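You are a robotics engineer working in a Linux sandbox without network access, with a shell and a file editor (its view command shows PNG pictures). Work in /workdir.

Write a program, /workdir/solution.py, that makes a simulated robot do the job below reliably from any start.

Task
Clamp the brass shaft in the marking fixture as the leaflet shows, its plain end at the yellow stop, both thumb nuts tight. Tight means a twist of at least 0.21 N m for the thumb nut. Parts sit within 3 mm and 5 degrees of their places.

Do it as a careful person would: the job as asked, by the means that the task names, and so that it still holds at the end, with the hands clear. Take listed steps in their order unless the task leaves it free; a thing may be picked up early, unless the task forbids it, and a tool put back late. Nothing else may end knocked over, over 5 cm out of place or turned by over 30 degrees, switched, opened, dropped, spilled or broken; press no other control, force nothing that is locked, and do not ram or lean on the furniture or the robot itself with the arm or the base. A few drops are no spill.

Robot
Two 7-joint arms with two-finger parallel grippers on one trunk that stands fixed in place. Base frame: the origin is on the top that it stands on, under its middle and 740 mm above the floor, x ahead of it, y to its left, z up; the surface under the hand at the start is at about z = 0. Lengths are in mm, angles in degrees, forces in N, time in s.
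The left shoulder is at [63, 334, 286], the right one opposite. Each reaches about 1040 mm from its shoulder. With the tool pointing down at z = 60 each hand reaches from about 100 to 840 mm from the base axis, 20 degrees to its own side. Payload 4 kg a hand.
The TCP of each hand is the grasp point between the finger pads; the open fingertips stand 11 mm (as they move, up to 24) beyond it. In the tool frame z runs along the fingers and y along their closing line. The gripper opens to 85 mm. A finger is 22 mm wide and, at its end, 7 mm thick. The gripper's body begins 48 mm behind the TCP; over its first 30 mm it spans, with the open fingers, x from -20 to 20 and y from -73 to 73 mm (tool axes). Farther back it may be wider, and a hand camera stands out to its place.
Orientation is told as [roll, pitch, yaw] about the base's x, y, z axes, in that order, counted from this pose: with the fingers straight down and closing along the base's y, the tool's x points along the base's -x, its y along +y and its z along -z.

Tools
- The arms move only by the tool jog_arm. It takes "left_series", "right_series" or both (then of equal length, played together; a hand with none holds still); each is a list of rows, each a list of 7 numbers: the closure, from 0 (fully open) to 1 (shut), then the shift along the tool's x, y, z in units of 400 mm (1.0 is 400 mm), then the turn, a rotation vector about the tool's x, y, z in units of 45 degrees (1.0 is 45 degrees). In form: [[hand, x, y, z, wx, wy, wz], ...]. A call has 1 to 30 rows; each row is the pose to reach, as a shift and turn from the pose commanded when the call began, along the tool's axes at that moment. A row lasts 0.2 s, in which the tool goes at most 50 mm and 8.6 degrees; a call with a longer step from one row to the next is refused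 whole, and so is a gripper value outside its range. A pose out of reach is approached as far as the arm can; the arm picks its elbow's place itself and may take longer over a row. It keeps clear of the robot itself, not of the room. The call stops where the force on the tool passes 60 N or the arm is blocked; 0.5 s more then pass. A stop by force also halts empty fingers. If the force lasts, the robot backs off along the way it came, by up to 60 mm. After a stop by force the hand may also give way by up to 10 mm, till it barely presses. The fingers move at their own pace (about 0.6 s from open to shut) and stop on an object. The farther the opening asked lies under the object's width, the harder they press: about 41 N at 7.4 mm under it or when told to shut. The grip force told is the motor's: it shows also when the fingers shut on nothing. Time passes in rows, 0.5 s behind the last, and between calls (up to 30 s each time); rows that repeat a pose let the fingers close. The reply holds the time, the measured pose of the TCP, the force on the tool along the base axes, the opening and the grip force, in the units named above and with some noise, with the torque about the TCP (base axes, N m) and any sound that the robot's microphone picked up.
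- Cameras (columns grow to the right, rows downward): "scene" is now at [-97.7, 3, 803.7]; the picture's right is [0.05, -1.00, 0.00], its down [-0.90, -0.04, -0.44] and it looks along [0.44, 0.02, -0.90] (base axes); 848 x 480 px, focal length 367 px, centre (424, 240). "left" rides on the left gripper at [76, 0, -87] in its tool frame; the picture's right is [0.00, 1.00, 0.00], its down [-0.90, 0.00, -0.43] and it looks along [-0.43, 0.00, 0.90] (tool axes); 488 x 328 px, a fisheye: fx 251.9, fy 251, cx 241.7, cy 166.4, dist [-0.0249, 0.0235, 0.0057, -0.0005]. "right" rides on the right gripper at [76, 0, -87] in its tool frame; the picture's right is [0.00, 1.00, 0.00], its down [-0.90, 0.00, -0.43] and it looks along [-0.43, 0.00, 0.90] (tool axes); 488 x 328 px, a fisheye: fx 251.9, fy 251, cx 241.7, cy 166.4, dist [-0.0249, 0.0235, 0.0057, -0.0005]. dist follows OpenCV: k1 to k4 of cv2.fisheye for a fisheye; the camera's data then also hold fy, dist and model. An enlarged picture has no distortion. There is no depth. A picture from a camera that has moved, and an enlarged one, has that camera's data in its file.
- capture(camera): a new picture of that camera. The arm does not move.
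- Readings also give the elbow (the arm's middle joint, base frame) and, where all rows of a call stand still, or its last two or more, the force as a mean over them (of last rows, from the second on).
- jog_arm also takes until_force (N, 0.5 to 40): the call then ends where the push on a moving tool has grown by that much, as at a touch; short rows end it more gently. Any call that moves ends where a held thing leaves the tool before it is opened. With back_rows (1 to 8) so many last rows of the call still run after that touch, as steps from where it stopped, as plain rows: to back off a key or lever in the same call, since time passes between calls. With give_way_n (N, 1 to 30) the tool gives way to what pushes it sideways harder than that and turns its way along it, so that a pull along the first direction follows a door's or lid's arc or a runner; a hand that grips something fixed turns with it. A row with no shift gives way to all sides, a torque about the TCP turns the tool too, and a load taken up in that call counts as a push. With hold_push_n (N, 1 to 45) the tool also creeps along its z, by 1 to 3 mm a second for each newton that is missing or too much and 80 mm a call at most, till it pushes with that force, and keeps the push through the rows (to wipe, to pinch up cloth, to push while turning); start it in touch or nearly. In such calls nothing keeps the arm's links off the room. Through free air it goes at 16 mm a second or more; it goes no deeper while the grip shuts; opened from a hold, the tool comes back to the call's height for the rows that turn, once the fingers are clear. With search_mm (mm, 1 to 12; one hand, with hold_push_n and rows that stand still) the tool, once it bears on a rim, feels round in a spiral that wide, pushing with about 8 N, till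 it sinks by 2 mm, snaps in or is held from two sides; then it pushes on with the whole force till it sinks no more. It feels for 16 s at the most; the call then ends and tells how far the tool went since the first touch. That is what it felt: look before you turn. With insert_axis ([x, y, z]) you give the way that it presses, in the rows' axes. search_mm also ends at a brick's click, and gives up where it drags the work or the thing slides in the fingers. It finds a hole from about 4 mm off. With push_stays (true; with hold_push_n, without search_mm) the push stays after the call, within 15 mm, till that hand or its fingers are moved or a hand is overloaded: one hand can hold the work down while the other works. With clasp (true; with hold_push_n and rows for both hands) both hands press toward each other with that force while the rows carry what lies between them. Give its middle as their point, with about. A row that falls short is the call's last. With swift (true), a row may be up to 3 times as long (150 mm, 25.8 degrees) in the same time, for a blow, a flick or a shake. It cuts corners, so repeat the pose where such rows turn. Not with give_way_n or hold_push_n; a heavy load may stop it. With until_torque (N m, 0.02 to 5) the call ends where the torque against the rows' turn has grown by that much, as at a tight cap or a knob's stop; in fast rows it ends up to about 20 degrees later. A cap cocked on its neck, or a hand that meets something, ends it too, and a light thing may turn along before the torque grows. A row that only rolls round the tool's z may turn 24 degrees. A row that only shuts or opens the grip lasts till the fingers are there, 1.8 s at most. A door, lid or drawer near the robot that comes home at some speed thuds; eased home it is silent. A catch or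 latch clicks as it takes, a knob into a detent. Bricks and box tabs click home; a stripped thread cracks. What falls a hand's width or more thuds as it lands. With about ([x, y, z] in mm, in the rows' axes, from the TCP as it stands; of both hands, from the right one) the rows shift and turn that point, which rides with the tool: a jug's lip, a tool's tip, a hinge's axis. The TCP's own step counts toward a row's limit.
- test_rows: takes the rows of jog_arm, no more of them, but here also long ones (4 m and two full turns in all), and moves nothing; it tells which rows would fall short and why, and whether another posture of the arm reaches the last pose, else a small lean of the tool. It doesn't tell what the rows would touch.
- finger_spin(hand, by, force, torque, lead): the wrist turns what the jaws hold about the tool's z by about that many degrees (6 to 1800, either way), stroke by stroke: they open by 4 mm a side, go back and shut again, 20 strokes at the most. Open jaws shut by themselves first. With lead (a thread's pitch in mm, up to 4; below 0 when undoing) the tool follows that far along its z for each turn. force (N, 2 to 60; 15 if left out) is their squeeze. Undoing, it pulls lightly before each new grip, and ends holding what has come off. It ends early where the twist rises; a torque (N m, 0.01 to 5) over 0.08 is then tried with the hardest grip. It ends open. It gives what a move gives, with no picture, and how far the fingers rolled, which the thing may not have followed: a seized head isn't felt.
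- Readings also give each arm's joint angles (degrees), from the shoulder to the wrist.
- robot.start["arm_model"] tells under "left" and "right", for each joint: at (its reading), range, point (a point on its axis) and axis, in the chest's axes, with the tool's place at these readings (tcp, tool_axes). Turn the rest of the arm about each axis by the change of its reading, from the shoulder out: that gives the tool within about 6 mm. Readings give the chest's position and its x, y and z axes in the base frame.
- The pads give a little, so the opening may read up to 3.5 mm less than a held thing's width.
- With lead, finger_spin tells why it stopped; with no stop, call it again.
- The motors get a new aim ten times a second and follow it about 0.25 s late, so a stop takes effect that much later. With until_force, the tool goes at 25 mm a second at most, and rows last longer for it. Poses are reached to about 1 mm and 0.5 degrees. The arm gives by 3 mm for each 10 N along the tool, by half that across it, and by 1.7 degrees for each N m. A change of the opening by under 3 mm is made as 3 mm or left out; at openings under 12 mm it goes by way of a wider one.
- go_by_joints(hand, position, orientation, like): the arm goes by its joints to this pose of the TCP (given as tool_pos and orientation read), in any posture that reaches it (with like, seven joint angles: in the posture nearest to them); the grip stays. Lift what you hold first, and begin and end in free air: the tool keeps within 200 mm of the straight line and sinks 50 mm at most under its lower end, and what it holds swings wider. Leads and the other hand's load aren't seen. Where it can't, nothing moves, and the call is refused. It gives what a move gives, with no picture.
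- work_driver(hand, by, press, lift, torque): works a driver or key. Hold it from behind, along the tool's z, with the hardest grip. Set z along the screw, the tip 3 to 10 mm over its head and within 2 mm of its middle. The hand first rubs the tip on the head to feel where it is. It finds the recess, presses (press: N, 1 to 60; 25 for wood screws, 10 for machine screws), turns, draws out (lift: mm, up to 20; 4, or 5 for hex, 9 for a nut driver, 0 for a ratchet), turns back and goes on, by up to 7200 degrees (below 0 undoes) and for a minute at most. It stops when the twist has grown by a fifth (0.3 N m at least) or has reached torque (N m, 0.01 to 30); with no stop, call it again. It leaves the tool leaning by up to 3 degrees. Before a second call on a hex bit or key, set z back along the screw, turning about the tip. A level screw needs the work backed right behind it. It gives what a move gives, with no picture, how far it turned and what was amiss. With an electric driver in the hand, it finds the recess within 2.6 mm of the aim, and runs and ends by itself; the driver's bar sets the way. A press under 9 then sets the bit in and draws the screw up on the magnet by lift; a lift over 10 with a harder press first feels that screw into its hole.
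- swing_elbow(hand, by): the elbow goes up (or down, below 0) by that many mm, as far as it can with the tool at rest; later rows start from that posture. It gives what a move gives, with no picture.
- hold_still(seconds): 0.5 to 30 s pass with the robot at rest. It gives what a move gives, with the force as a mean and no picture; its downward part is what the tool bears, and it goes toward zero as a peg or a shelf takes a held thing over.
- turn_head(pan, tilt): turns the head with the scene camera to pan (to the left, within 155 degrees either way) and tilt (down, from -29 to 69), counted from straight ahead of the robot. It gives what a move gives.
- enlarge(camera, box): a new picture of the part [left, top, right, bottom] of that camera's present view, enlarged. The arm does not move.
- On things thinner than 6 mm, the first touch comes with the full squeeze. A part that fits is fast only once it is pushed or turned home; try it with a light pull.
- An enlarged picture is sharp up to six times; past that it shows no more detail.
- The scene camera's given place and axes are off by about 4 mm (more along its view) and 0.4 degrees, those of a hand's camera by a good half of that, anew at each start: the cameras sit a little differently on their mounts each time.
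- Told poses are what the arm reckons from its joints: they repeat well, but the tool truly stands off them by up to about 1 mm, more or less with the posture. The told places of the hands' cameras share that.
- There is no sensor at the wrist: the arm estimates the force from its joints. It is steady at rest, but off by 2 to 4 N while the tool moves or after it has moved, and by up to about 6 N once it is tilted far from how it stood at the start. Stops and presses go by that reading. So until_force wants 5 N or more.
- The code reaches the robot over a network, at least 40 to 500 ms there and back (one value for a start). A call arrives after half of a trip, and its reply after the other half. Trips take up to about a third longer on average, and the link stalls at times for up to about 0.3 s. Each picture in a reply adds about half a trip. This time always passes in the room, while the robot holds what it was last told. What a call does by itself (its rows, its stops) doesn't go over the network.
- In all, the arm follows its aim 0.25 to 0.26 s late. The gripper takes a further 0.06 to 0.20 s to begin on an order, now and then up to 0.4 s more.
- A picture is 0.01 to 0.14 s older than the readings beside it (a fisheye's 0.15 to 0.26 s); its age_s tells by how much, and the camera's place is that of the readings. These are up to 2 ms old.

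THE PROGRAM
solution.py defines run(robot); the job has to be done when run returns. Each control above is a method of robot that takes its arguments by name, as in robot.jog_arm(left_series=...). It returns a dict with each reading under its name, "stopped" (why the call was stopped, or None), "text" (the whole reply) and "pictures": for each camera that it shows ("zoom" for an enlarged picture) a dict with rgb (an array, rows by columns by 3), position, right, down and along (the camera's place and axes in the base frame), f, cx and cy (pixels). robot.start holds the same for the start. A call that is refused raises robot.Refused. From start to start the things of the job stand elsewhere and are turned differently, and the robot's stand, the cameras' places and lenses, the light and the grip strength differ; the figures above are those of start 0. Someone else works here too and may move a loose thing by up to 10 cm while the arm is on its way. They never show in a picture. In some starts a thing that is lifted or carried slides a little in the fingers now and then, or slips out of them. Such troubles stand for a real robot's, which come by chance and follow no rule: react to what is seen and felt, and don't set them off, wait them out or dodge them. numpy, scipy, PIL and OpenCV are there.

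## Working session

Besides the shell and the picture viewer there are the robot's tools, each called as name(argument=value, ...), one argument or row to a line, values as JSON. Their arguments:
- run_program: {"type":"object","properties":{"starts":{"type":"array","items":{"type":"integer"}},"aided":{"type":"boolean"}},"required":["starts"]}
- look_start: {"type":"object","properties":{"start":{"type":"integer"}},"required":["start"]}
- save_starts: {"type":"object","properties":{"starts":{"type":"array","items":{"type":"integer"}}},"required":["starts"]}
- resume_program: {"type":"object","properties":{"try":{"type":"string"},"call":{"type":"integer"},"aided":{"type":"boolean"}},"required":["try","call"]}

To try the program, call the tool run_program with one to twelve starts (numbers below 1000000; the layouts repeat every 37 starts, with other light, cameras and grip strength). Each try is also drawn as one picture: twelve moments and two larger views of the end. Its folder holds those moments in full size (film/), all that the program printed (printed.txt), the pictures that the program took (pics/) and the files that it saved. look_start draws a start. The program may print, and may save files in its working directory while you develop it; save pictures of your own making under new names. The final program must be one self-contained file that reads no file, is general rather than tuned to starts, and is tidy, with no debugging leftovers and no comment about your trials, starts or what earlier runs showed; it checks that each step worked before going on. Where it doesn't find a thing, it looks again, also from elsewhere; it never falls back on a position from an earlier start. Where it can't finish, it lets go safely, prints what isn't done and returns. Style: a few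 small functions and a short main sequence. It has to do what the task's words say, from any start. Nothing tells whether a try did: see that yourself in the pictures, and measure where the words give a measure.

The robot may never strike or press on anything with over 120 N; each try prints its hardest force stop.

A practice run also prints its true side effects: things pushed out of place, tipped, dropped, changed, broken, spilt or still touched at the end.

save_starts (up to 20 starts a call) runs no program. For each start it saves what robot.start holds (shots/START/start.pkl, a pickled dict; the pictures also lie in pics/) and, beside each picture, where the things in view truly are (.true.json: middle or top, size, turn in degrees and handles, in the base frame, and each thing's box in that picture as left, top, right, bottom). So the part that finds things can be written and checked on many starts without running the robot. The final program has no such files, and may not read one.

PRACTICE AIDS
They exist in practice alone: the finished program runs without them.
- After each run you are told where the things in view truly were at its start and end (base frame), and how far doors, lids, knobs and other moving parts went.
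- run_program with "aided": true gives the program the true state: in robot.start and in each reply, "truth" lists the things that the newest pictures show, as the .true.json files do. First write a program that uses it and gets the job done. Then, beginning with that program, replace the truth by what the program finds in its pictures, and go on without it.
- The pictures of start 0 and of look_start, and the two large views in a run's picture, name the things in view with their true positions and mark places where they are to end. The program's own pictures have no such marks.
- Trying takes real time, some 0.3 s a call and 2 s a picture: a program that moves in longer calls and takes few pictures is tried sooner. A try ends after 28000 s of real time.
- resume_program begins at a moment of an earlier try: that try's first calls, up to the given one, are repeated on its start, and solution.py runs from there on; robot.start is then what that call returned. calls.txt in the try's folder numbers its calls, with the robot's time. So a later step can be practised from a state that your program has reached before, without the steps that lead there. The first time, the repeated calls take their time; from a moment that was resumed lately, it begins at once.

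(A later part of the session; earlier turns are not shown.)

```bash
cd /workdir; ls; ls src dev runs | head -120; wc -l src/*
```

```text
__pycache__
dev
old
pics
runs
shots
solution.py
src
start0
dev:
base0.py
benches
build.sh
cal1.py
cal2.py
comp.py
data.py
dbg.py
debug.py
det1.py
det1.sh
det2.py
dims.py
exp1.py
flips.py
hold1.py
hold2.py
kin1.py
lg
lib.py
lst.py
main1.py
main2.py
montage.py
pads1.py
pads2.py
par.sh
plan1.py
py
r1.py
res
rp.py
sub.py
survey1.py
truth.py

runs:
003_start3
004_start3
005_start3
006_start3
007_start3
008_start3
009_start27
010_start25
010_start35
011_start0
011_start1
011_start11
011_start13
011_start14
011_start15
011_start16
011_start2
011_start4
011_start5
011_start7
011_start9
012_start20
012_start21
012_start23
012_start24
012_start26
012_start27
012_start29
012_start30
012_start33
012_start34
013_start0
014_start0
014_start7
015_start0
015_start15
015_start7
016_start0
016_start15
016_start22
016_start7
017_start0
017_start15
017_start22
017_start7
018_start0
018_start15
018_start22
018_start7
019_start0
020_start0
021_start0
022_start0
023_start0
024_start0
024_start7
025_start2
025_start3
025_start5
025_start9

src:
a_geom.py
b_shape.py
c_view.py
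d_things.py
e_hand.py
f_arm.py
g_bench.py
h_plan.py
i_look.py
j_work.py
z_main.py
   75 src/a_geom.py
  106 src/b_shape.py
  196 src/c_view.py
  212 src/d_things.py
   67 src/e_hand.py
  194 src/f_arm.py
  150 src/g_bench.py
  208 src/h_plan.py
  107 src/i_look.py
  158 src/j_work.py
   35 src/z_main.py
 1508 total
```

```bash
cd /workdir; cat src/a_geom.py src/b_shape.py src/c_view.py
```

```text
import collections
import contextlib
import functools
import itertools

import cv2
import numpy as np
from scipy.optimize import least_squares
from scipy.spatial import ConvexHull
from scipy.spatial.transform import Rotation

# ---------------------------------------------------------------- poses (4 x 4; mm, degrees)

X, Y, Z = np.eye(3)


def unit(v):
    return v / (np.linalg.norm(v, axis=-1, keepdims=True) + 1e-12)


def pose(at=(0, 0, 0), turn=(0, 0, 0)):
    """The pose with this origin and this rotation vector."""
    T = np.eye(4)
    T[:3, :3] = cv2.Rodrigues(np.radians(np.asarray(turn, float)))[0]
    T[:3, 3] = at
    return T


def frame(at, y, z):
    """The pose with this origin and z axis whose y axis is nearest to the given one."""
    z = unit(np.asarray(z, float))
    x = unit(np.cross(y, z))
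    T = pose(at)
    T[:3, :3] = np.column_stack([x, np.cross(z, x), z])
    return T


def raised(T, by):
    return pose(Z * by) @ T


def inv(T):
    out = np.eye(4)
    out[:3, :3] = T[:3, :3].T
    out[:3, 3] = -T[:3, 3] @ T[:3, :3]
    return out


def apply(T, points):
    return np.asarray(points, float) @ T[:3, :3].T + T[:3, 3]


def turn_of(T):
    return Rotation.from_matrix(T[:3, :3]).as_rotvec(degrees=True)


def turns(A, B):
    """The angles by which poses are turned against each other."""
    return np.degrees(np.arccos(np.clip((np.sum(A[..., :3, :3] * B[..., :3, :3], axis=(-1, -2)) - 1) / 2, -1, 1)))


def angle(a, b):
    return np.degrees(np.arccos(np.clip(unit(a) @ unit(b), -1, 1)))


def dist(a, b):
    return np.linalg.norm(np.subtract(a, b), axis=-1)


def steps(a, b, gap):
    """Evenly spread values or points between a and b, the ends left out."""
    n = max(1, round(float(np.linalg.norm(np.subtract(b, a))) / gap))
    return np.linspace(a, b, 2 * n + 1)[1::2]


# ---------------------------------------------------------------- shapes

class Shape:
    """A rigid thing as samples of its edges (to fit it to pictures) and as convex solids."""

    def __init__(self, gap=2.0):
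        self.gap, self.solids, self.corners, self.paint = gap, [], [], None
        self.edges = np.zeros((0, 13))      # middle of the rounding, tangent, both faces' normals, radius

    def edge(self, points, tangent, n1, n2, radius):
        columns = [np.broadcast_to(c, points.shape) for c in (tangent, n1, n2)]
        self.edges = np.vstack([self.edges, np.column_stack([points, *columns, np.full(len(points), radius)])])

    def rounded(self, points, tangent, n1, n2, radius):
        inward = (n1 + n2) / (1 + np.sum(n1 * n2, axis=-1, keepdims=True))
        self.edge(points - radius * inward, tangent, n1, n2, radius)

    def solid(self, corners):
        self.corners.append(np.asarray(corners, float))
        self.solids.append(np.unique(ConvexHull(corners).equations.round(4), axis=0))
        return self

    def box(self, low, high):
        return self.solid(list(itertools.product(*zip(low, high))))

    def prism(self, outline, ends, radius=0.5, pieces=None):
        """An outline (x, z; counter-clockwise) drawn out between two values of y; pieces are its convex parts."""
        P = np.array([[x, 0, z] for x, z in outline], float)
        tangents = unit(np.roll(P, -1, 0) - P)
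        normals = np.cross(Y, tangents)
        for i, p in enumerate(P):
            for side, y in zip((-Y, Y), ends):
                self.rounded(steps(p, P[(i + 1) % len(P)], self.gap) + Y * y, tangents[i], normals[i], side, radius)
            if tangents[i] @ normals[i - 1] < -0.3:
                self.rounded(steps(p + Y * ends[0], p + Y * ends[1], self.gap), Y, normals[i - 1], normals[i], radius)
        for piece in pieces or [range(len(P))]:
            self.solid([P[i] + Y * y for i in piece for y in ends])
        return self

    def circle(self, axis, radius):
        a = steps(0, 2 * np.pi, min(self.gap / radius, 0.5))
        u = unit(np.cross(axis, [0.3, 0.9, 0.1]))
        return np.outer(np.cos(a), u) + np.outer(np.sin(a), np.cross(axis, u))

    def rod(self, a, b, radius, bevel=(0.0, 0.0)):
        """A cylinder from a to b with chamfered ends; an end whose bevel is None shows no rim."""
        a, b = np.array(a, float), np.array(b, float)
        axis = unit(b - a)
        out = self.circle(axis, radius)
        for end, normal, r in ((a, -axis, bevel[0]), (b, axis, bevel[1])):
            slope = unit(normal + out) if r else out
            if r is not None:
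                self.edge(end + (radius - r) * out, np.cross(axis, out), normal, slope, 0)
            if r:
                self.edge(end + radius * out - r * normal, np.cross(axis, out), slope, out, 0)
        for side in (-1, 1):
            self.edge(steps(a, b, self.gap), side * axis, 0, 0, radius)
        out = out[np.linspace(0, len(out), 12, endpoint=False).astype(int)]
        return self.solid(np.vstack([a + radius * out, b + radius * out]))

    def hole(self, at, normal, radius):
        out = self.circle(normal, radius)
        self.edge(np.asarray(at) + radius * out, np.cross(normal, out), normal, normal, 0)
        return self

    def pieces(self):
        """The corners of the solids, in one array."""
        return np.array([np.resize(corners, (24, 3)) for corners in self.corners])

    def middle(self):
        return (self.pieces.min(axis=(0, 1)) + self.pieces.max(axis=(0, 1))) / 2

    def size(self):
        return dist(self.pieces, self.middle).max()

    def planes(self):
        """The planes that bound the solids, in one array."""
        return np.float32(np.stack([np.resize(planes, (max(map(len, self.solids)), 4)) for planes in self.solids], axis=1))

    def outline(self, eye):
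        """Points and tangents of the edges that face the eye, and which of them are silhouette."""
        mid, tangent, n1, n2 = (self.edges[:, i:i + 3] for i in (0, 3, 6, 9))
        radius, sight = self.edges[:, 12:], eye - mid
        f1, f2 = (np.sum(n * sight, axis=1) > 0 for n in (n1, n2))
        limb = ~n1.any(axis=1)
        side = unit(np.cross(tangent, sight))
        side[np.sum(side * (n1 + n2), axis=1) < 0] *= -1
        rim = limb | (f1 != f2)
        points = mid + radius * np.where(rim[:, None], side, unit(n1 + n2))
        keep = limb | f1 | f2
        keep[keep] = ~self.hides(points[keep], eye, 0.7)
        return points[keep], tangent[keep], rim[keep]

    def hides(self, points, eye, inset=0.0):
        """Which of the points lie behind this shape, made smaller by inset, as seen from the eye."""
        start = self.planes @ np.float32(np.vstack([points.T, np.ones(len(points))])) + np.float32(inset)
        rate = (self.planes @ np.float32([*eye, 1]) + np.float32(inset + 1e-4))[..., None] - start
        t = -start / np.where(rate == 0, np.float32(1e-6), rate)
        enter, leave = np.where(rate < 0, t, 0).max(axis=0), np.where(rate < 0, 1, t).min(axis=0)
        return (np.maximum(enter, 0) < np.minimum(leave, 0.9)).any(axis=0)


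# ---------------------------------------------------------------- pictures

MAT = (0.27, 0.36, 0.313)      # the mat's colour in white light
PAINTS = ("red", "yellow", "blue")


class View:
    """An enlarged picture with its camera's pose; things is what is known to stand in the way, robot the arms' share of it."""

    def __init__(self, picture, robot, mount=np.eye(4)):
        self.rgb = np.asarray(picture["rgb"], np.float32) / 255
        self.f, self.centre = picture["f"], np.array([picture["cx"], picture["cy"]]) - 0.5
        self.told = frame(picture["position"], picture["down"], picture["along"])
        self.T, self.robot, self.things = self.told @ mount, robot, robot
        linear = cv2.GaussianBlur(self.rgb ** 2.2, (0, 0), 0.8)
        self.light = cv2.GaussianBlur(linear.mean(axis=2), (0, 0), 2.5) ** 0.8 + 0.015
        self.gx, self.gy = (cv2.Sobel(linear, -1, *d, scale=1 / 8) for d in ((1, 0), (0, 1)))

    def project(self, points, T=None):
        c = apply(inv(self.T if T is None else T), points)
        return c[..., :2] / np.maximum(c[..., 2:], 1.0) * self.f + self.centre

    def on_level(self, pixels, z):
        """Where the rays through these pixels meet the height z."""
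        flat = (np.asarray(pixels, float) - self.centre) / self.f
        rays = flat @ self.T[:3, :2].T + self.T[:3, 2]
        return self.T[:3, 3] + rays * ((z - self.T[2, 3]) / np.minimum(rays[..., 2:], -1e-3))

    def grain(self, point):
        """The size of a pixel at this point."""
        return max((point - self.T[:3, 3]) @ self.T[:3, 2], 30) / self.f

    def shows(self, points, margin=3):
        """Which of the points are in the picture and not behind a known thing."""
        u = self.project(points)
        seen = ((u > margin) & (u < np.array(self.rgb.shape[1::-1]) - margin)).all(axis=1)
        eye, middle = self.T[:3, 3], points.sum(axis=0) / max(1, len(points))
        sight, spread = unit(middle - eye), dist(points, middle).max(initial=0)
        for shape, T in self.things:
            way = apply(T, shape.middle) - eye
            if way @ way - (way @ sight) ** 2 < (shape.size + spread) ** 2:
                seen[seen] = ~shape.hides(apply(inv(T), points[seen]), apply(inv(T), eye), -0.7)
        return seen

    def share(self, shape, T):
        """The share of the shape's outline that is in sight."""
        return self.shows(apply(T, shape.outline(apply(inv(T), self.T[:3, 3]))[0])).mean()

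    def expect(self, shape, T, anywhere=False):
        """The shape's visible edge points, their pixels, the edges' normals there and their weights."""
        points, tangents, rim = shape.outline(apply(inv(T), self.T[:3, 3]))
        seen = np.ones(len(points), bool) if anywhere else self.shows(apply(T, points))
        points, tangents = points[seen], tangents[seen]
        u = self.project(apply(T, points))
        along = unit(self.project(apply(T, points + 0.1 * tangents)) - u)
        return points, u, along[:, ::-1] * [1, -1], np.where(rim[seen], 1.0, 0.5) / max(1, len(rim))

    def colours(self):
        """For each colour's name, which pixels have it (1) and which may have it (0.5)."""
        smooth = cv2.GaussianBlur(self.rgb, (0, 0), 1.0)
        red, green, blue = cv2.split(smooth)
        mat = (green > 1.15 * red) & (green > blue) & (green > 0.12)
        if mat.mean() > 0.05:
            smooth *= np.float32(MAT) / np.median(smooth[::3, ::3][mat[::3, ::3]], axis=0)
        hue, full, bright = cv2.split(cv2.cvtColor(smooth, cv2.COLOR_RGB2HSV))
        mat = (hue > 90) & (hue < 185) & (full > 0.15)
        black = (bright < np.where(mat, 0.21, 0.45)) & (full * bright < 0.08)
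        masks = {"green": mat, "red": ((hue < 20) | (hue > 340)) * (bright > 0.12) * np.select([full > 0.3, full > 0.12], [1, 0.5]),
                 "yellow": (hue > 25) & (hue < 70) & (full > 0.25), "blue": (hue > 200) & (hue < 250) & (full > 0.35),
                 "black": black * np.where(bright < np.where(mat, 0.05, 0.26), 1, 0.5), "grey": ~mat & (full < 0.3) & (bright > 0.17)}
        return {name: np.float32(mask) for name, mask in masks.items()}

    def painted(self):
        """For each paint, which pixels lie on or right beside it."""
        return {name: cv2.dilate(np.ceil(self.colours[name]), disc(2)) for name in PAINTS}

    def filling(self, shape, T, colour):
        """The shares of the shape's silhouette that may have and that has this colour, and of a band round it that has it."""
        eye, grid = apply(inv(T), self.T[:3, 3]), np.linspace(-1, 1, 41) * (shape.size + 4)
        facing = frame(shape.middle, [0.3, 0.9, 0.1], shape.middle - eye)
        points = apply(facing, np.stack(np.meshgrid(grid, grid, 0), axis=-1).reshape(-1, 3))
        inner, near, band = (shape.hides(2 * points - eye, eye, inset) for inset in (1.0, -1.2, -4.5))
        seen = self.shows(apply(T, points + (eye - points) * shape.size / dist(eye, shape.middle)))
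        inside, outside = (self.colours[colour][tuple(self.project(apply(T, points[which & seen])).round().astype(int).T[::-1])]
                           for which in (inner, band & ~near))
        return [np.sum(which) / (len(which) + 0.1) for which in (inside > 0, inside == 1, outside == 1)]

    def edge_maps(self):
        """For eight directions, how clear an edge lies at or near each pixel."""
        xx, xy, yy = (np.sum(a * b, axis=2) for a, b in ((self.gx, self.gx), (self.gx, self.gy), (self.gy, self.gy)))
        maps = []
        for a in np.arange(8) * np.pi / 8:
            across = np.abs(xx * np.cos(a) ** 2 + xy * np.sin(2 * a) + yy * np.sin(a) ** 2).astype(np.float32)
            clear = clearness(np.sqrt(across), np.sqrt(np.abs(xx + yy - across)), self.light)
            maps.append((cv2.dilate(clear, disc(max(1, 1.3 * self.f / self.T[2, 3]))) + clear) / 2)
        return np.array(maps)

    def edges_at(self, pixels, normals):
        """How clear an edge with each of these normals lies at or near its pixel."""
        _, rows, columns = self.edge_maps.shape
        direction = np.round(np.arctan2(normals[:, 1], normals[:, 0]) * 8 / np.pi).astype(int) % 8
        return self.edge_maps.take(direction * rows * columns + np.round(pixels).astype(int) @ [1, columns], mode="clip")

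    def match(self, shape, T, reach):
        """For each visible edge point, the picture's edge that lies within reach (pixels) of it, and how clear it is."""
        points, u, normals, weights = self.expect(shape, T)
        if not len(points):
            return points, u, normals, weights, weights
        s = np.arange(-np.ceil(reach) - 1, np.ceil(reach) + 1.1)
        pixels = (u[:, None] + s[:, None] * normals[:, None]).astype(np.float32)
        gx, gy, light = (cv2.remap(g, pixels, None, cv2.INTER_LINEAR, borderMode=cv2.BORDER_REPLICATE)
                         for g in (self.gx, self.gy, self.light))
        nx, ny = normals.astype(np.float32).T[:, :, None, None]
        slope = np.linalg.norm(gx * nx + gy * ny, axis=2)
        clear = clearness(slope, np.linalg.norm(gx * ny - gy * nx, axis=2), light)
        if shape.paint:     # all but its pins
            clear *= np.maximum(cv2.remap(self.painted[shape.paint], pixels, None, cv2.INTER_NEAREST), np.where(points[:, 2:] < -0.2, 1, 0.25))
        peaks = clear[:, 1:-1] * (slope[:, 1:-1] >= slope[:, :-2]) * (slope[:, 1:-1] > slope[:, 2:])
        k = np.argmax(peaks ** 2 * np.exp(-(s[1:-1] / reach) ** 2), axis=1)
        before, best, after = (slope[np.arange(len(k)), k + i] for i in (0, 1, 2))
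        shift = s[k + 1] + np.clip(0.5 * (after - before) / (2 * best - before - after + 1e-9), -0.5, 0.5)
        return points, u + shift[:, None] * normals, normals, weights, peaks[np.arange(len(k)), k]


def clearness(across, along, light):
    """From 0 to 1, how clearly these slopes mark an edge."""
    strength = np.maximum(across - 0.7 * along, 0) / light
    return strength / (strength + 0.04)


def disc(radius):
    return cv2.getStructuringElement(cv2.MORPH_ELLIPSE, (2 * round(radius) + 1,) * 2)


def from_above(pictures, robot, low, high, grain=0.75):
    """Pictures from one place, joined as a camera there would see the table looking straight down."""
    eye = np.array(pictures[0]["position"])
    cy, cx = (high - eye[:2]) / grain
    whole = dict(position=eye, down=-X, along=-Z, f=eye[2] / grain, cx=cx, cy=cy,
                 rgb=np.zeros((*((high - low) / grain).astype(int), 3), np.uint8))

    def lens(p):
        return np.array([[p["f"], 0, p["cx"] - 0.5], [0, p["f"], p["cy"] - 0.5], [0, 0, 1]]) @ frame(eye, p["down"], p["along"])[:3, :3].T
    for p in pictures:
        cv2.warpPerspective(np.asarray(p["rgb"]), lens(whole) @ np.linalg.inv(lens(p)), whole["rgb"].shape[1::-1], whole["rgb"],
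                            cv2.INTER_CUBIC, cv2.BORDER_TRANSPARENT)
    return View(whole, robot)


def fit(views, shape, T, slack, reaches, axes=np.eye(4)):
    """Moves the shape onto the pictures' edges; slack is how far it may be off along and about the axes."""
    moved, spring = np.zeros(6), np.diag(1 / np.square(slack, dtype=float))
    for reach in reaches:
        about = pose(apply(T, shape.middle) - axes[:3, 3]) @ axes
        nudges = [about @ pose(d[:3], d[3:]) @ inv(about) @ T for d in np.eye(6) * 0.1]
        stiff, pull = spring.copy(), -spring @ moved
        for view in views:
            pixels = max(2.0, reach / view.grain(about[:3, 3]))
            points, target, normals, weights, clear = view.match(shape, T, pixels)
            miss, *nudged = (np.sum((target - view.project(apply(N, points))) * normals, axis=1) for N in [T] + nudges)
            J = (miss - np.array(nudged)) / 0.1
            weights = 200 / pixels ** 2 * weights * clear ** 2 / (1 + (2.5 * miss / pixels) ** 2)
            stiff, pull = stiff + (J * weights) @ J.T, pull + (J * weights) @ miss
        step = np.linalg.solve(stiff, pull)
        T, moved = about @ pose(step[:3], step[3:]) @ inv(about) @ T, moved + step
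    return T


def best_fit(view, shape, T, shifts, slack, reaches, axes=np.eye(4)):
    """The best of the fits that begin from T shifted along and about the axes; of like ones, the nearest."""
    about = pose(apply(T, shape.middle) - axes[:3, 3]) @ axes
    fits = [fit([view], shape, about @ pose(s[:3], s[3:]) @ inv(about) @ T, slack, reaches, axes) for s in itertools.product(*shifts)]
    best = max(fits, key=lambda F: agreement(view, shape, F) - dist(F[:3, 3], T[:3, 3]) / 200 - turns(F, T) / 300)
    return fit([view], shape, best, slack, (1, 0.5, 0.5), axes)


def slid(view, shape, T, doubt):
    """The pose, shifted level by up to the doubt to where the outline lies best on edges."""
    points, _, normals, weights = view.expect(shape, T)
    shifts = np.array(list(itertools.product(*[np.linspace(-doubt, doubt, 25)] * 2, [0])))
    return pose(shifts[np.argmax(view.edges_at(view.project(apply(T, points) + shifts[:, None]), normals) @ weights)]) @ T


def agreement(view, shape, T):
    """From 0 to about 1: how well the picture's edges bear out the shape here."""
    near = max(1.0, 0.5 / view.grain(T[:3, 3]))
    points, target, normals, weights, clear = view.match(shape, T, 2 * near)
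    if len(points) < 8:
        return 0.0
    found = clear * np.exp(-(dist(target, view.project(apply(T, points))) / near) ** 2)
    rim = weights == weights.max()
    return (found[rim].sum() + 0.4 * (found[~rim] - 0.25).sum()) / max(rim.sum(), 0.4 * len(rim))
```

```bash
cd /workdir; cat src/d_things.py
```

```text
# ---------------------------------------------------------------- the things of the job

def slab(x, y, low, high):
    return [(x[0], low), (x[1], low), (x[1], high), (x[0], high)], y


def pinned(shape, *xs):
    for x in xs:
        shape.rod([x, 0, -10], [x, 0, 0], 4, (1, None))
    return shape


def bored(shape, height, radius):
    return shape.hole([0, 0, height], Z, radius).hole([0, 0, 0], -Z, radius)


def plate_shape():
    shape = Shape().prism(*slab((-62.5, 62.5), (-100, 100), -14, 0)).prism(*slab((-62.5, 62.5), (-116.5, 116.5), -18, -14))
    for x, y in itertools.product((-37.5, -12.5, 12.5, 37.5), range(-75, 76, 25)):
        if (x, abs(y)) != (12.5, 50):
            shape.hole([x, y, 0], Z, 4.25)
    for x, y in itertools.product((-45, 45), (-108.5, 108.5)):
        shape.hole([x, y, -13], Z, 4.7)
    return shape.rod([4.5, -50, 0], [4.5, -50, 77], 4, (None, 1)).rod([4.5, 50, 0], [4.5, 50, 77], 4, (None, 1))


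def add_trays(shape):
    shape.prism(*slab((-62.5, 68.5), (156.5, 333.5), -18, -2)).prism(*slab((-75, 55), (-367, -152), -18, -12))
    for y in (-176, -232, -288, -344):
        shape.rod([-50, y, -12], [-50, y, -2.5], 7).rod([-50, y, -2.5], [-50, y, 10], 3.7)
    for y in (-217, -307):
        shape.prism([(5, -12), (35, -12), (35, -1), (20, -12 + 0.1), (5, -1)], (y - 5, y + 5), 0.5, [(0, 3, 4), (1, 2, 3)])
    return shape


PLATE, TRAYS, BOTH = plate_shape(), add_trays(Shape(5)), add_trays(plate_shape())       # from the middle of the plate's top
PLATE_HEIGHT = 18
FLOORS = np.array([(c.min(axis=0), c.max(axis=0)) for c in PLATE.corners[:2] + TRAYS.corners[:2]])
LEAFLET = Shape(10).prism([(0, 0), (193, 0), (96, 265)], (-210, 210))     # from the middle of its front foot


class Kind:
    """A sort of part.

    rests: how it can lie, each a tilt and the span of turns about the vertical that look different;
    faces: where it can be gripped, each a closing axis, a width and the corners of the patch that the pads touch;
    alike: the turn about its own z after which it is the same again (0 if it is round);
    seats: its poses on the plate; offset: from a seat to where the hand is to bring it;
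    entry: how far it sinks from the first touch to there; flips: turns after which its body looks much the same.
    """

    def __init__(self, name, colour, shape, rests, faces, alike, seats, entry, offset=0 * Z, flips=()):
        self.name, self.colour, self.shape, self.faces = name, colour, shape, faces
        self.alike, self.seats, self.entry, self.offset = alike, seats, entry, offset
        body = shape.middle * [1, 1, 0] + Z * shape.pieces[..., 2].max() / 2
        self.flips = [pose(body, turn) @ pose(-body) for turn in (0 * Z, *flips)]
        self.rests, self.poses, shape.paint = [], [], colour if colour in PAINTS else None
        for tilt, span in rests:
            T = pose(turn=tilt) @ pose(-shape.middle)
            self.rests.append(raised(T, -apply(T, shape.pieces)[..., 2].min()))
            self.poses += [pose(turn=Z * a) @ self.rests[-1] for a in np.arange(0, span, 200 / shape.size)]

    def levelled(self, T, leeway):
        """The pose, set level about the part's middle if it nearly is; small parts may be off by more."""
        ups = [s * axis for axis in T[:3, :3].T for s in (1, -1)] if self.alike else [
            T[:3, 2], -T[:3, 2], unit(Z - T[:3, 2] * T[2, 2])]
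        up, middle = max(ups, key=lambda way: way[2]), apply(T, self.shape.middle)
        tilt = angle(up, Z)
        return pose(middle, unit(np.cross(up, Z)) * tilt) @ pose(-middle) @ T if tilt < leeway / self.shape.size ** 1.1 else T

    def tilt(self, T):
        """By how much the part must be tipped to stand as in its seat."""
        return abs(angle(T[:3, 2], Z) - angle(self.seats[0][:3, 2], Z))

    def misfit(self, T, seat):
        """How far the pose is from the seat, in shares of what is allowed (3 mm, 5 degrees)."""
        turn = turns(self.twins(T), seat).min() if self.alike else angle(T[:3, 2], seat[:3, 2])
        return max(dist(apply(T, self.shape.middle), apply(seat, self.shape.middle)) / 3, turn / 5)

    def twins(self, T):
        """The poses that can't be told from this one; of a round part, some with a level y axis."""
        if not self.alike:
            T = frame(T[:3, 3], np.cross(Z, T[:3, 2]) if abs(T[2, 2]) < 0.9999 else Y, T[:3, 2])
        return np.array([T @ pose(turn=Z * a) for a in range(0, 360, self.alike or 15)])


def pair(x, z):
    return [pose([x, y, z]) for y in (-50, 50)]


UP, OVER, SIDE, END = (0, 0, 0), (180, 0, 0), (90, 0, 0), (0, 90, 0)
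BLOCK_RESTS = [(UP, 180), (SIDE, 360), (END, 360), (OVER, 180)]
VEE_OUTLINE = [(-20, 0), (20, 0), (20, 30.5), (16, 30.5), (0, 14.5), (-16, 30.5), (-20, 30.5)]

STOP = Kind("end stop", "yellow", pinned(Shape().prism(*slab((-20, 20), (-10, 10), 0, 40.5), 1.0), -12.5, 12.5), BLOCK_RESTS,
            [(X, 40, (0, -9, 1), (0, 9, 39.5)), (Y, 20, (-19, 0, 1), (19, 0, 39.5))], 180, [pose([-25, -75, 0])], 10,
            flips=[90 * Y, 180 * Y, 270 * Y])
VEE = Kind("vee block", "blue", pinned(Shape().prism(VEE_OUTLINE, (-10, 10), 0.7, [(0, 1, 2, 3, 4), (0, 1, 4, 5, 6)]), -12.5, 12.5),
           BLOCK_RESTS, [(X, 40, (0, -9.5, 1), (0, 9.5, 30)), (Y, 20, (-19, 0, 1), (19, 0, 17))], 180, pair(-25, 0), 10,
           flips=[180 * X])
POST = Kind("heel post", "black", pinned(Shape(1.5).rod([0, 0, 0], [0, 0, 43.5], 9, (1, 1)), 0), [(UP, 1), (SIDE, 360), (OVER, 1)],
            [(Y, 18, (0, 0, 1), (0, 0, 42.5))], 0, pair(37.5, 0), 10, flips=[180 * X])
SHAFT = Kind("shaft", "yellow", Shape().rod([0, 0, 0], [0, 0, 127], 11.85, (1, 1)).rod([0, 0, 127], [0, 0, 147], 7.3, (None, 1)),
             [(SIDE, 360)], [(Y, 24, (0, 0, 58), (0, 0, 78))], 0, [pose([-25, -65.7, 31.5], -90 * X)], 21, offset=5.2 * Y)
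STRAP = Kind("strap", "red", bored(Shape().prism([(-38, 0), (43, 0), (43, 15), (-20, 15), (-38, 6)], (-11, 11)), 15, 5),
             [(UP, 360), (SIDE, 360), ((-90, 0, 0), 360), (OVER, 360)],
             [(Y, 22, (-20, 0, 0.5), (30, 0, 14.5)), (Z, 15, (-20, -10.5, 7.5), (30, 10.5, 7.5))], 360, pair(4.5, 43.5), 33.5,
             flips=180 * np.eye(3))
WASHER = Kind("washer", "grey", bored(Shape(1.2).rod([0, 0, 0], [0, 0, 5], 11, (0.3, 0.3)), 5, 4.9), [(UP, 1), ((25, 0, 0), 360)],
              [(Y, 22, (0, 0, 0.3), (0, 0, 4.7))], 0, pair(4.5, 58.5), 13.5, offset=5 * Z)
NUT = Kind("thumb nut", "black", bored(Shape(1.2).rod([0, 0, 4], [0, 0, 15], 14.3, (1, 1)).rod([0, 0, 0], [0, 0, 4], 9, (0.3, None)), 15, 5),
           [(UP, 1), (SIDE, 360), (OVER, 1), ((25, 0, 0), 360)], [(Y, 27, (0, 0, 4.5), (0, 0, 14.5))], 0, pair(4.5, 63.5), 13.5, flips=[180 * X])
KINDS = [STOP, VEE, POST, SHAFT, STRAP, WASHER, NUT]        # in the leaflet's order


# ---------------------------------------------------------------- finding things

SURE, LIKELY = 0.6, 0.38      # scores


def outline_scores(view, shape, T, anchor, spots):
    """How well the shape's outline would lie on edges with its anchor moved to each of these pixels."""
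    _, u, normals, weights = (a[::max(1, len(a) // 70)] for a in view.expect(shape, T, anywhere=True))
    return view.edges_at(u - view.project(anchor) + spots[:, None], normals) @ np.float32(weights / weights.sum())


def spots_of(view, colour, half, gap):
    """Pixels, about a gap apart, round which a square of this half width (mm) mostly has the colour."""
    grain = view.T[2, 3] / view.f
    stride, side = max(1, round(gap / grain)), 2 * round(half / grain) + 1
    maybe, sure = (cv2.blur(f(view.colours[colour]), (side, side))[::stride, ::stride] for f in (np.ceil, np.floor))
    return np.argwhere((maybe > 0.5) & (sure > 0.1))[:, ::-1] * stride


def find_plate(view):
    """The plate's pose; the trays beside it tell its two ends apart."""
    spots = spots_of(view, "grey", 50, 2)
    guesses = []
    for turn in range(-90, 90, 2):
        T = pose([*view.on_level(np.median(spots, axis=0), PLATE_HEIGHT)], Z * turn)
        scores = outline_scores(view, PLATE, T, T[:3, 3], spots)
        guesses.append((scores.max(), turn, *view.on_level(spots[scores.argmax()], PLATE_HEIGHT)))
    fits = [fit([view], PLATE, pose(at, Z * (turn + half)), [10, 10, 0.1, 0.1, 0.1, 5], (6, 4, 3, 2, 1))
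            for _, turn, *at in sorted(guesses)[-4:] for half in (0, 180)]
    return max(fits, key=lambda T: agreement(view, BOTH, T))


def find_mat(view):
    """The corners of the green mat."""
    green = cv2.morphologyEx(view.colours["green"].astype(np.uint8), cv2.MORPH_OPEN, np.ones((41, 41)))
    return view.on_level(cv2.convexHull(cv2.findNonZero(green))[:, 0], 0)[:, :2]


def on_mat(mat, places, margin=0.0):
    planes = ConvexHull(mat).equations
    return (places[..., :2] @ planes[:, :2].T + planes[:, 2] < -margin).all(axis=-1)


def find_leaflet(view, plate, mat):
    """The pose of the leaflet that stands behind the plate, from the two corners of its foot."""
    paper = cv2.morphologyEx(np.uint8(view.colours["grey"] > 0), cv2.MORPH_OPEN, np.ones((7, 7)))
    places = view.on_level(np.argwhere(paper[::2, ::2])[:, ::-1] * 2, 0)
    places = places[on_mat(mat, places, 10) & view.shows(places)]
    x, y, _ = apply(inv(plate), places).T
    left, right = (places[np.argmax(np.where((x > 110) & (np.abs(y) < 420), side * y - 1.5 * x, -1e6))] for side in (1, -1))
    return fit([view], LEAFLET, frame((left + right) / 2, left - right, Z), [10, 10, 0.1, 0.1, 0.1, 3], (10, 6, 4, 2))


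def search(view, kind, ground, wanted):
    """Poses, with their scores, at which the picture shows parts of this kind; wanted picks the places to search."""
    spots = spots_of(view, kind.colour, 7, 1.5)
    spots = spots[wanted(view.on_level(spots, 15))]
    spots = spots[view.shows(view.on_level(spots, 22))]
    if not len(spots):
        return []
    places = view.on_level(spots, 15)
    scores = np.zeros((len(kind.poses), len(spots)), np.float32)

    def put(rest, spot):
        height = apply(rest, kind.shape.middle)[2]
        level = ground(view.on_level(spot, height + 8))
        return pose(view.on_level(spot, level + height) - Z * height) @ rest
    cells = np.unique((places[:, :2] - places[:, :2].min(axis=0)) // (view.T[2, 3] / 7), axis=0, return_inverse=True)[1].ravel()
    for cell, (i, rest) in itertools.product(np.unique(cells), enumerate(kind.poses)):
        T = put(rest, spots[cells == cell].mean(axis=0))
        scores[i, cells == cell] = outline_scores(view, kind.shape, T, apply(T, kind.shape.middle), spots[cells == cell])
    found = []
    while len(found) < 10 and scores.max() > 0.3 and sum(score > SURE for score, _ in found) <= len(kind.seats):
        away = dist(places, places[scores.max(axis=0).argmax()])
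        near = np.where(away < 0.7 * kind.shape.size, scores, 0)
        tried = []
        for i in np.argsort(-near.max(axis=1)):
            alike = [j for j in tried if kind.poses[i][2, :3] @ kind.poses[j][2, :3] > 0.999]
            if len(alike) < 2 and all(abs(turn_of(kind.poses[i] @ inv(kind.poses[j]))[2]) > 40 for j in alike):
                tried.append(i)
        fits = [fit([view], kind.shape, put(kind.poses[i], spots[near[i].argmax()]), [5, 5, 5, 4, 4, 10], (4, 3, 3, 2, 2, 1, 1))
                for i in tried if near[i].max() > 0.7 * near.max()]
        found.append(max(((belief(view, kind, T), T) for T in fits), key=lambda f: f[0]))
        scores[:, away < max(13, 0.7 * kind.shape.size)] = 0
    return found


def belief(view, kind, T):
    """How well the picture bears out a part at this pose; what is mostly out of sight or lies oddly counts for less."""
    edges, share = agreement(view, kind.shape, T), view.share(kind.shape, T)
    maybe, sure, beyond = view.filling(kind.shape, T, kind.colour)
    credit = max(0, edges - 0.55)       # a clear outline makes up for colours that are lost in the gloss
    filled = min(1, (maybe + credit / 2) / 0.85) ** 2 * min(1, (sure + credit) / 0.25)
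    score = edges * filled if kind is WASHER else (0.3 + 0.7 * edges) * filled * (1 - beyond)
    return score * min(1, share / 0.6) * (1 if T[2, 2] > 0.98 or kind is SHAFT else 0.94)
```

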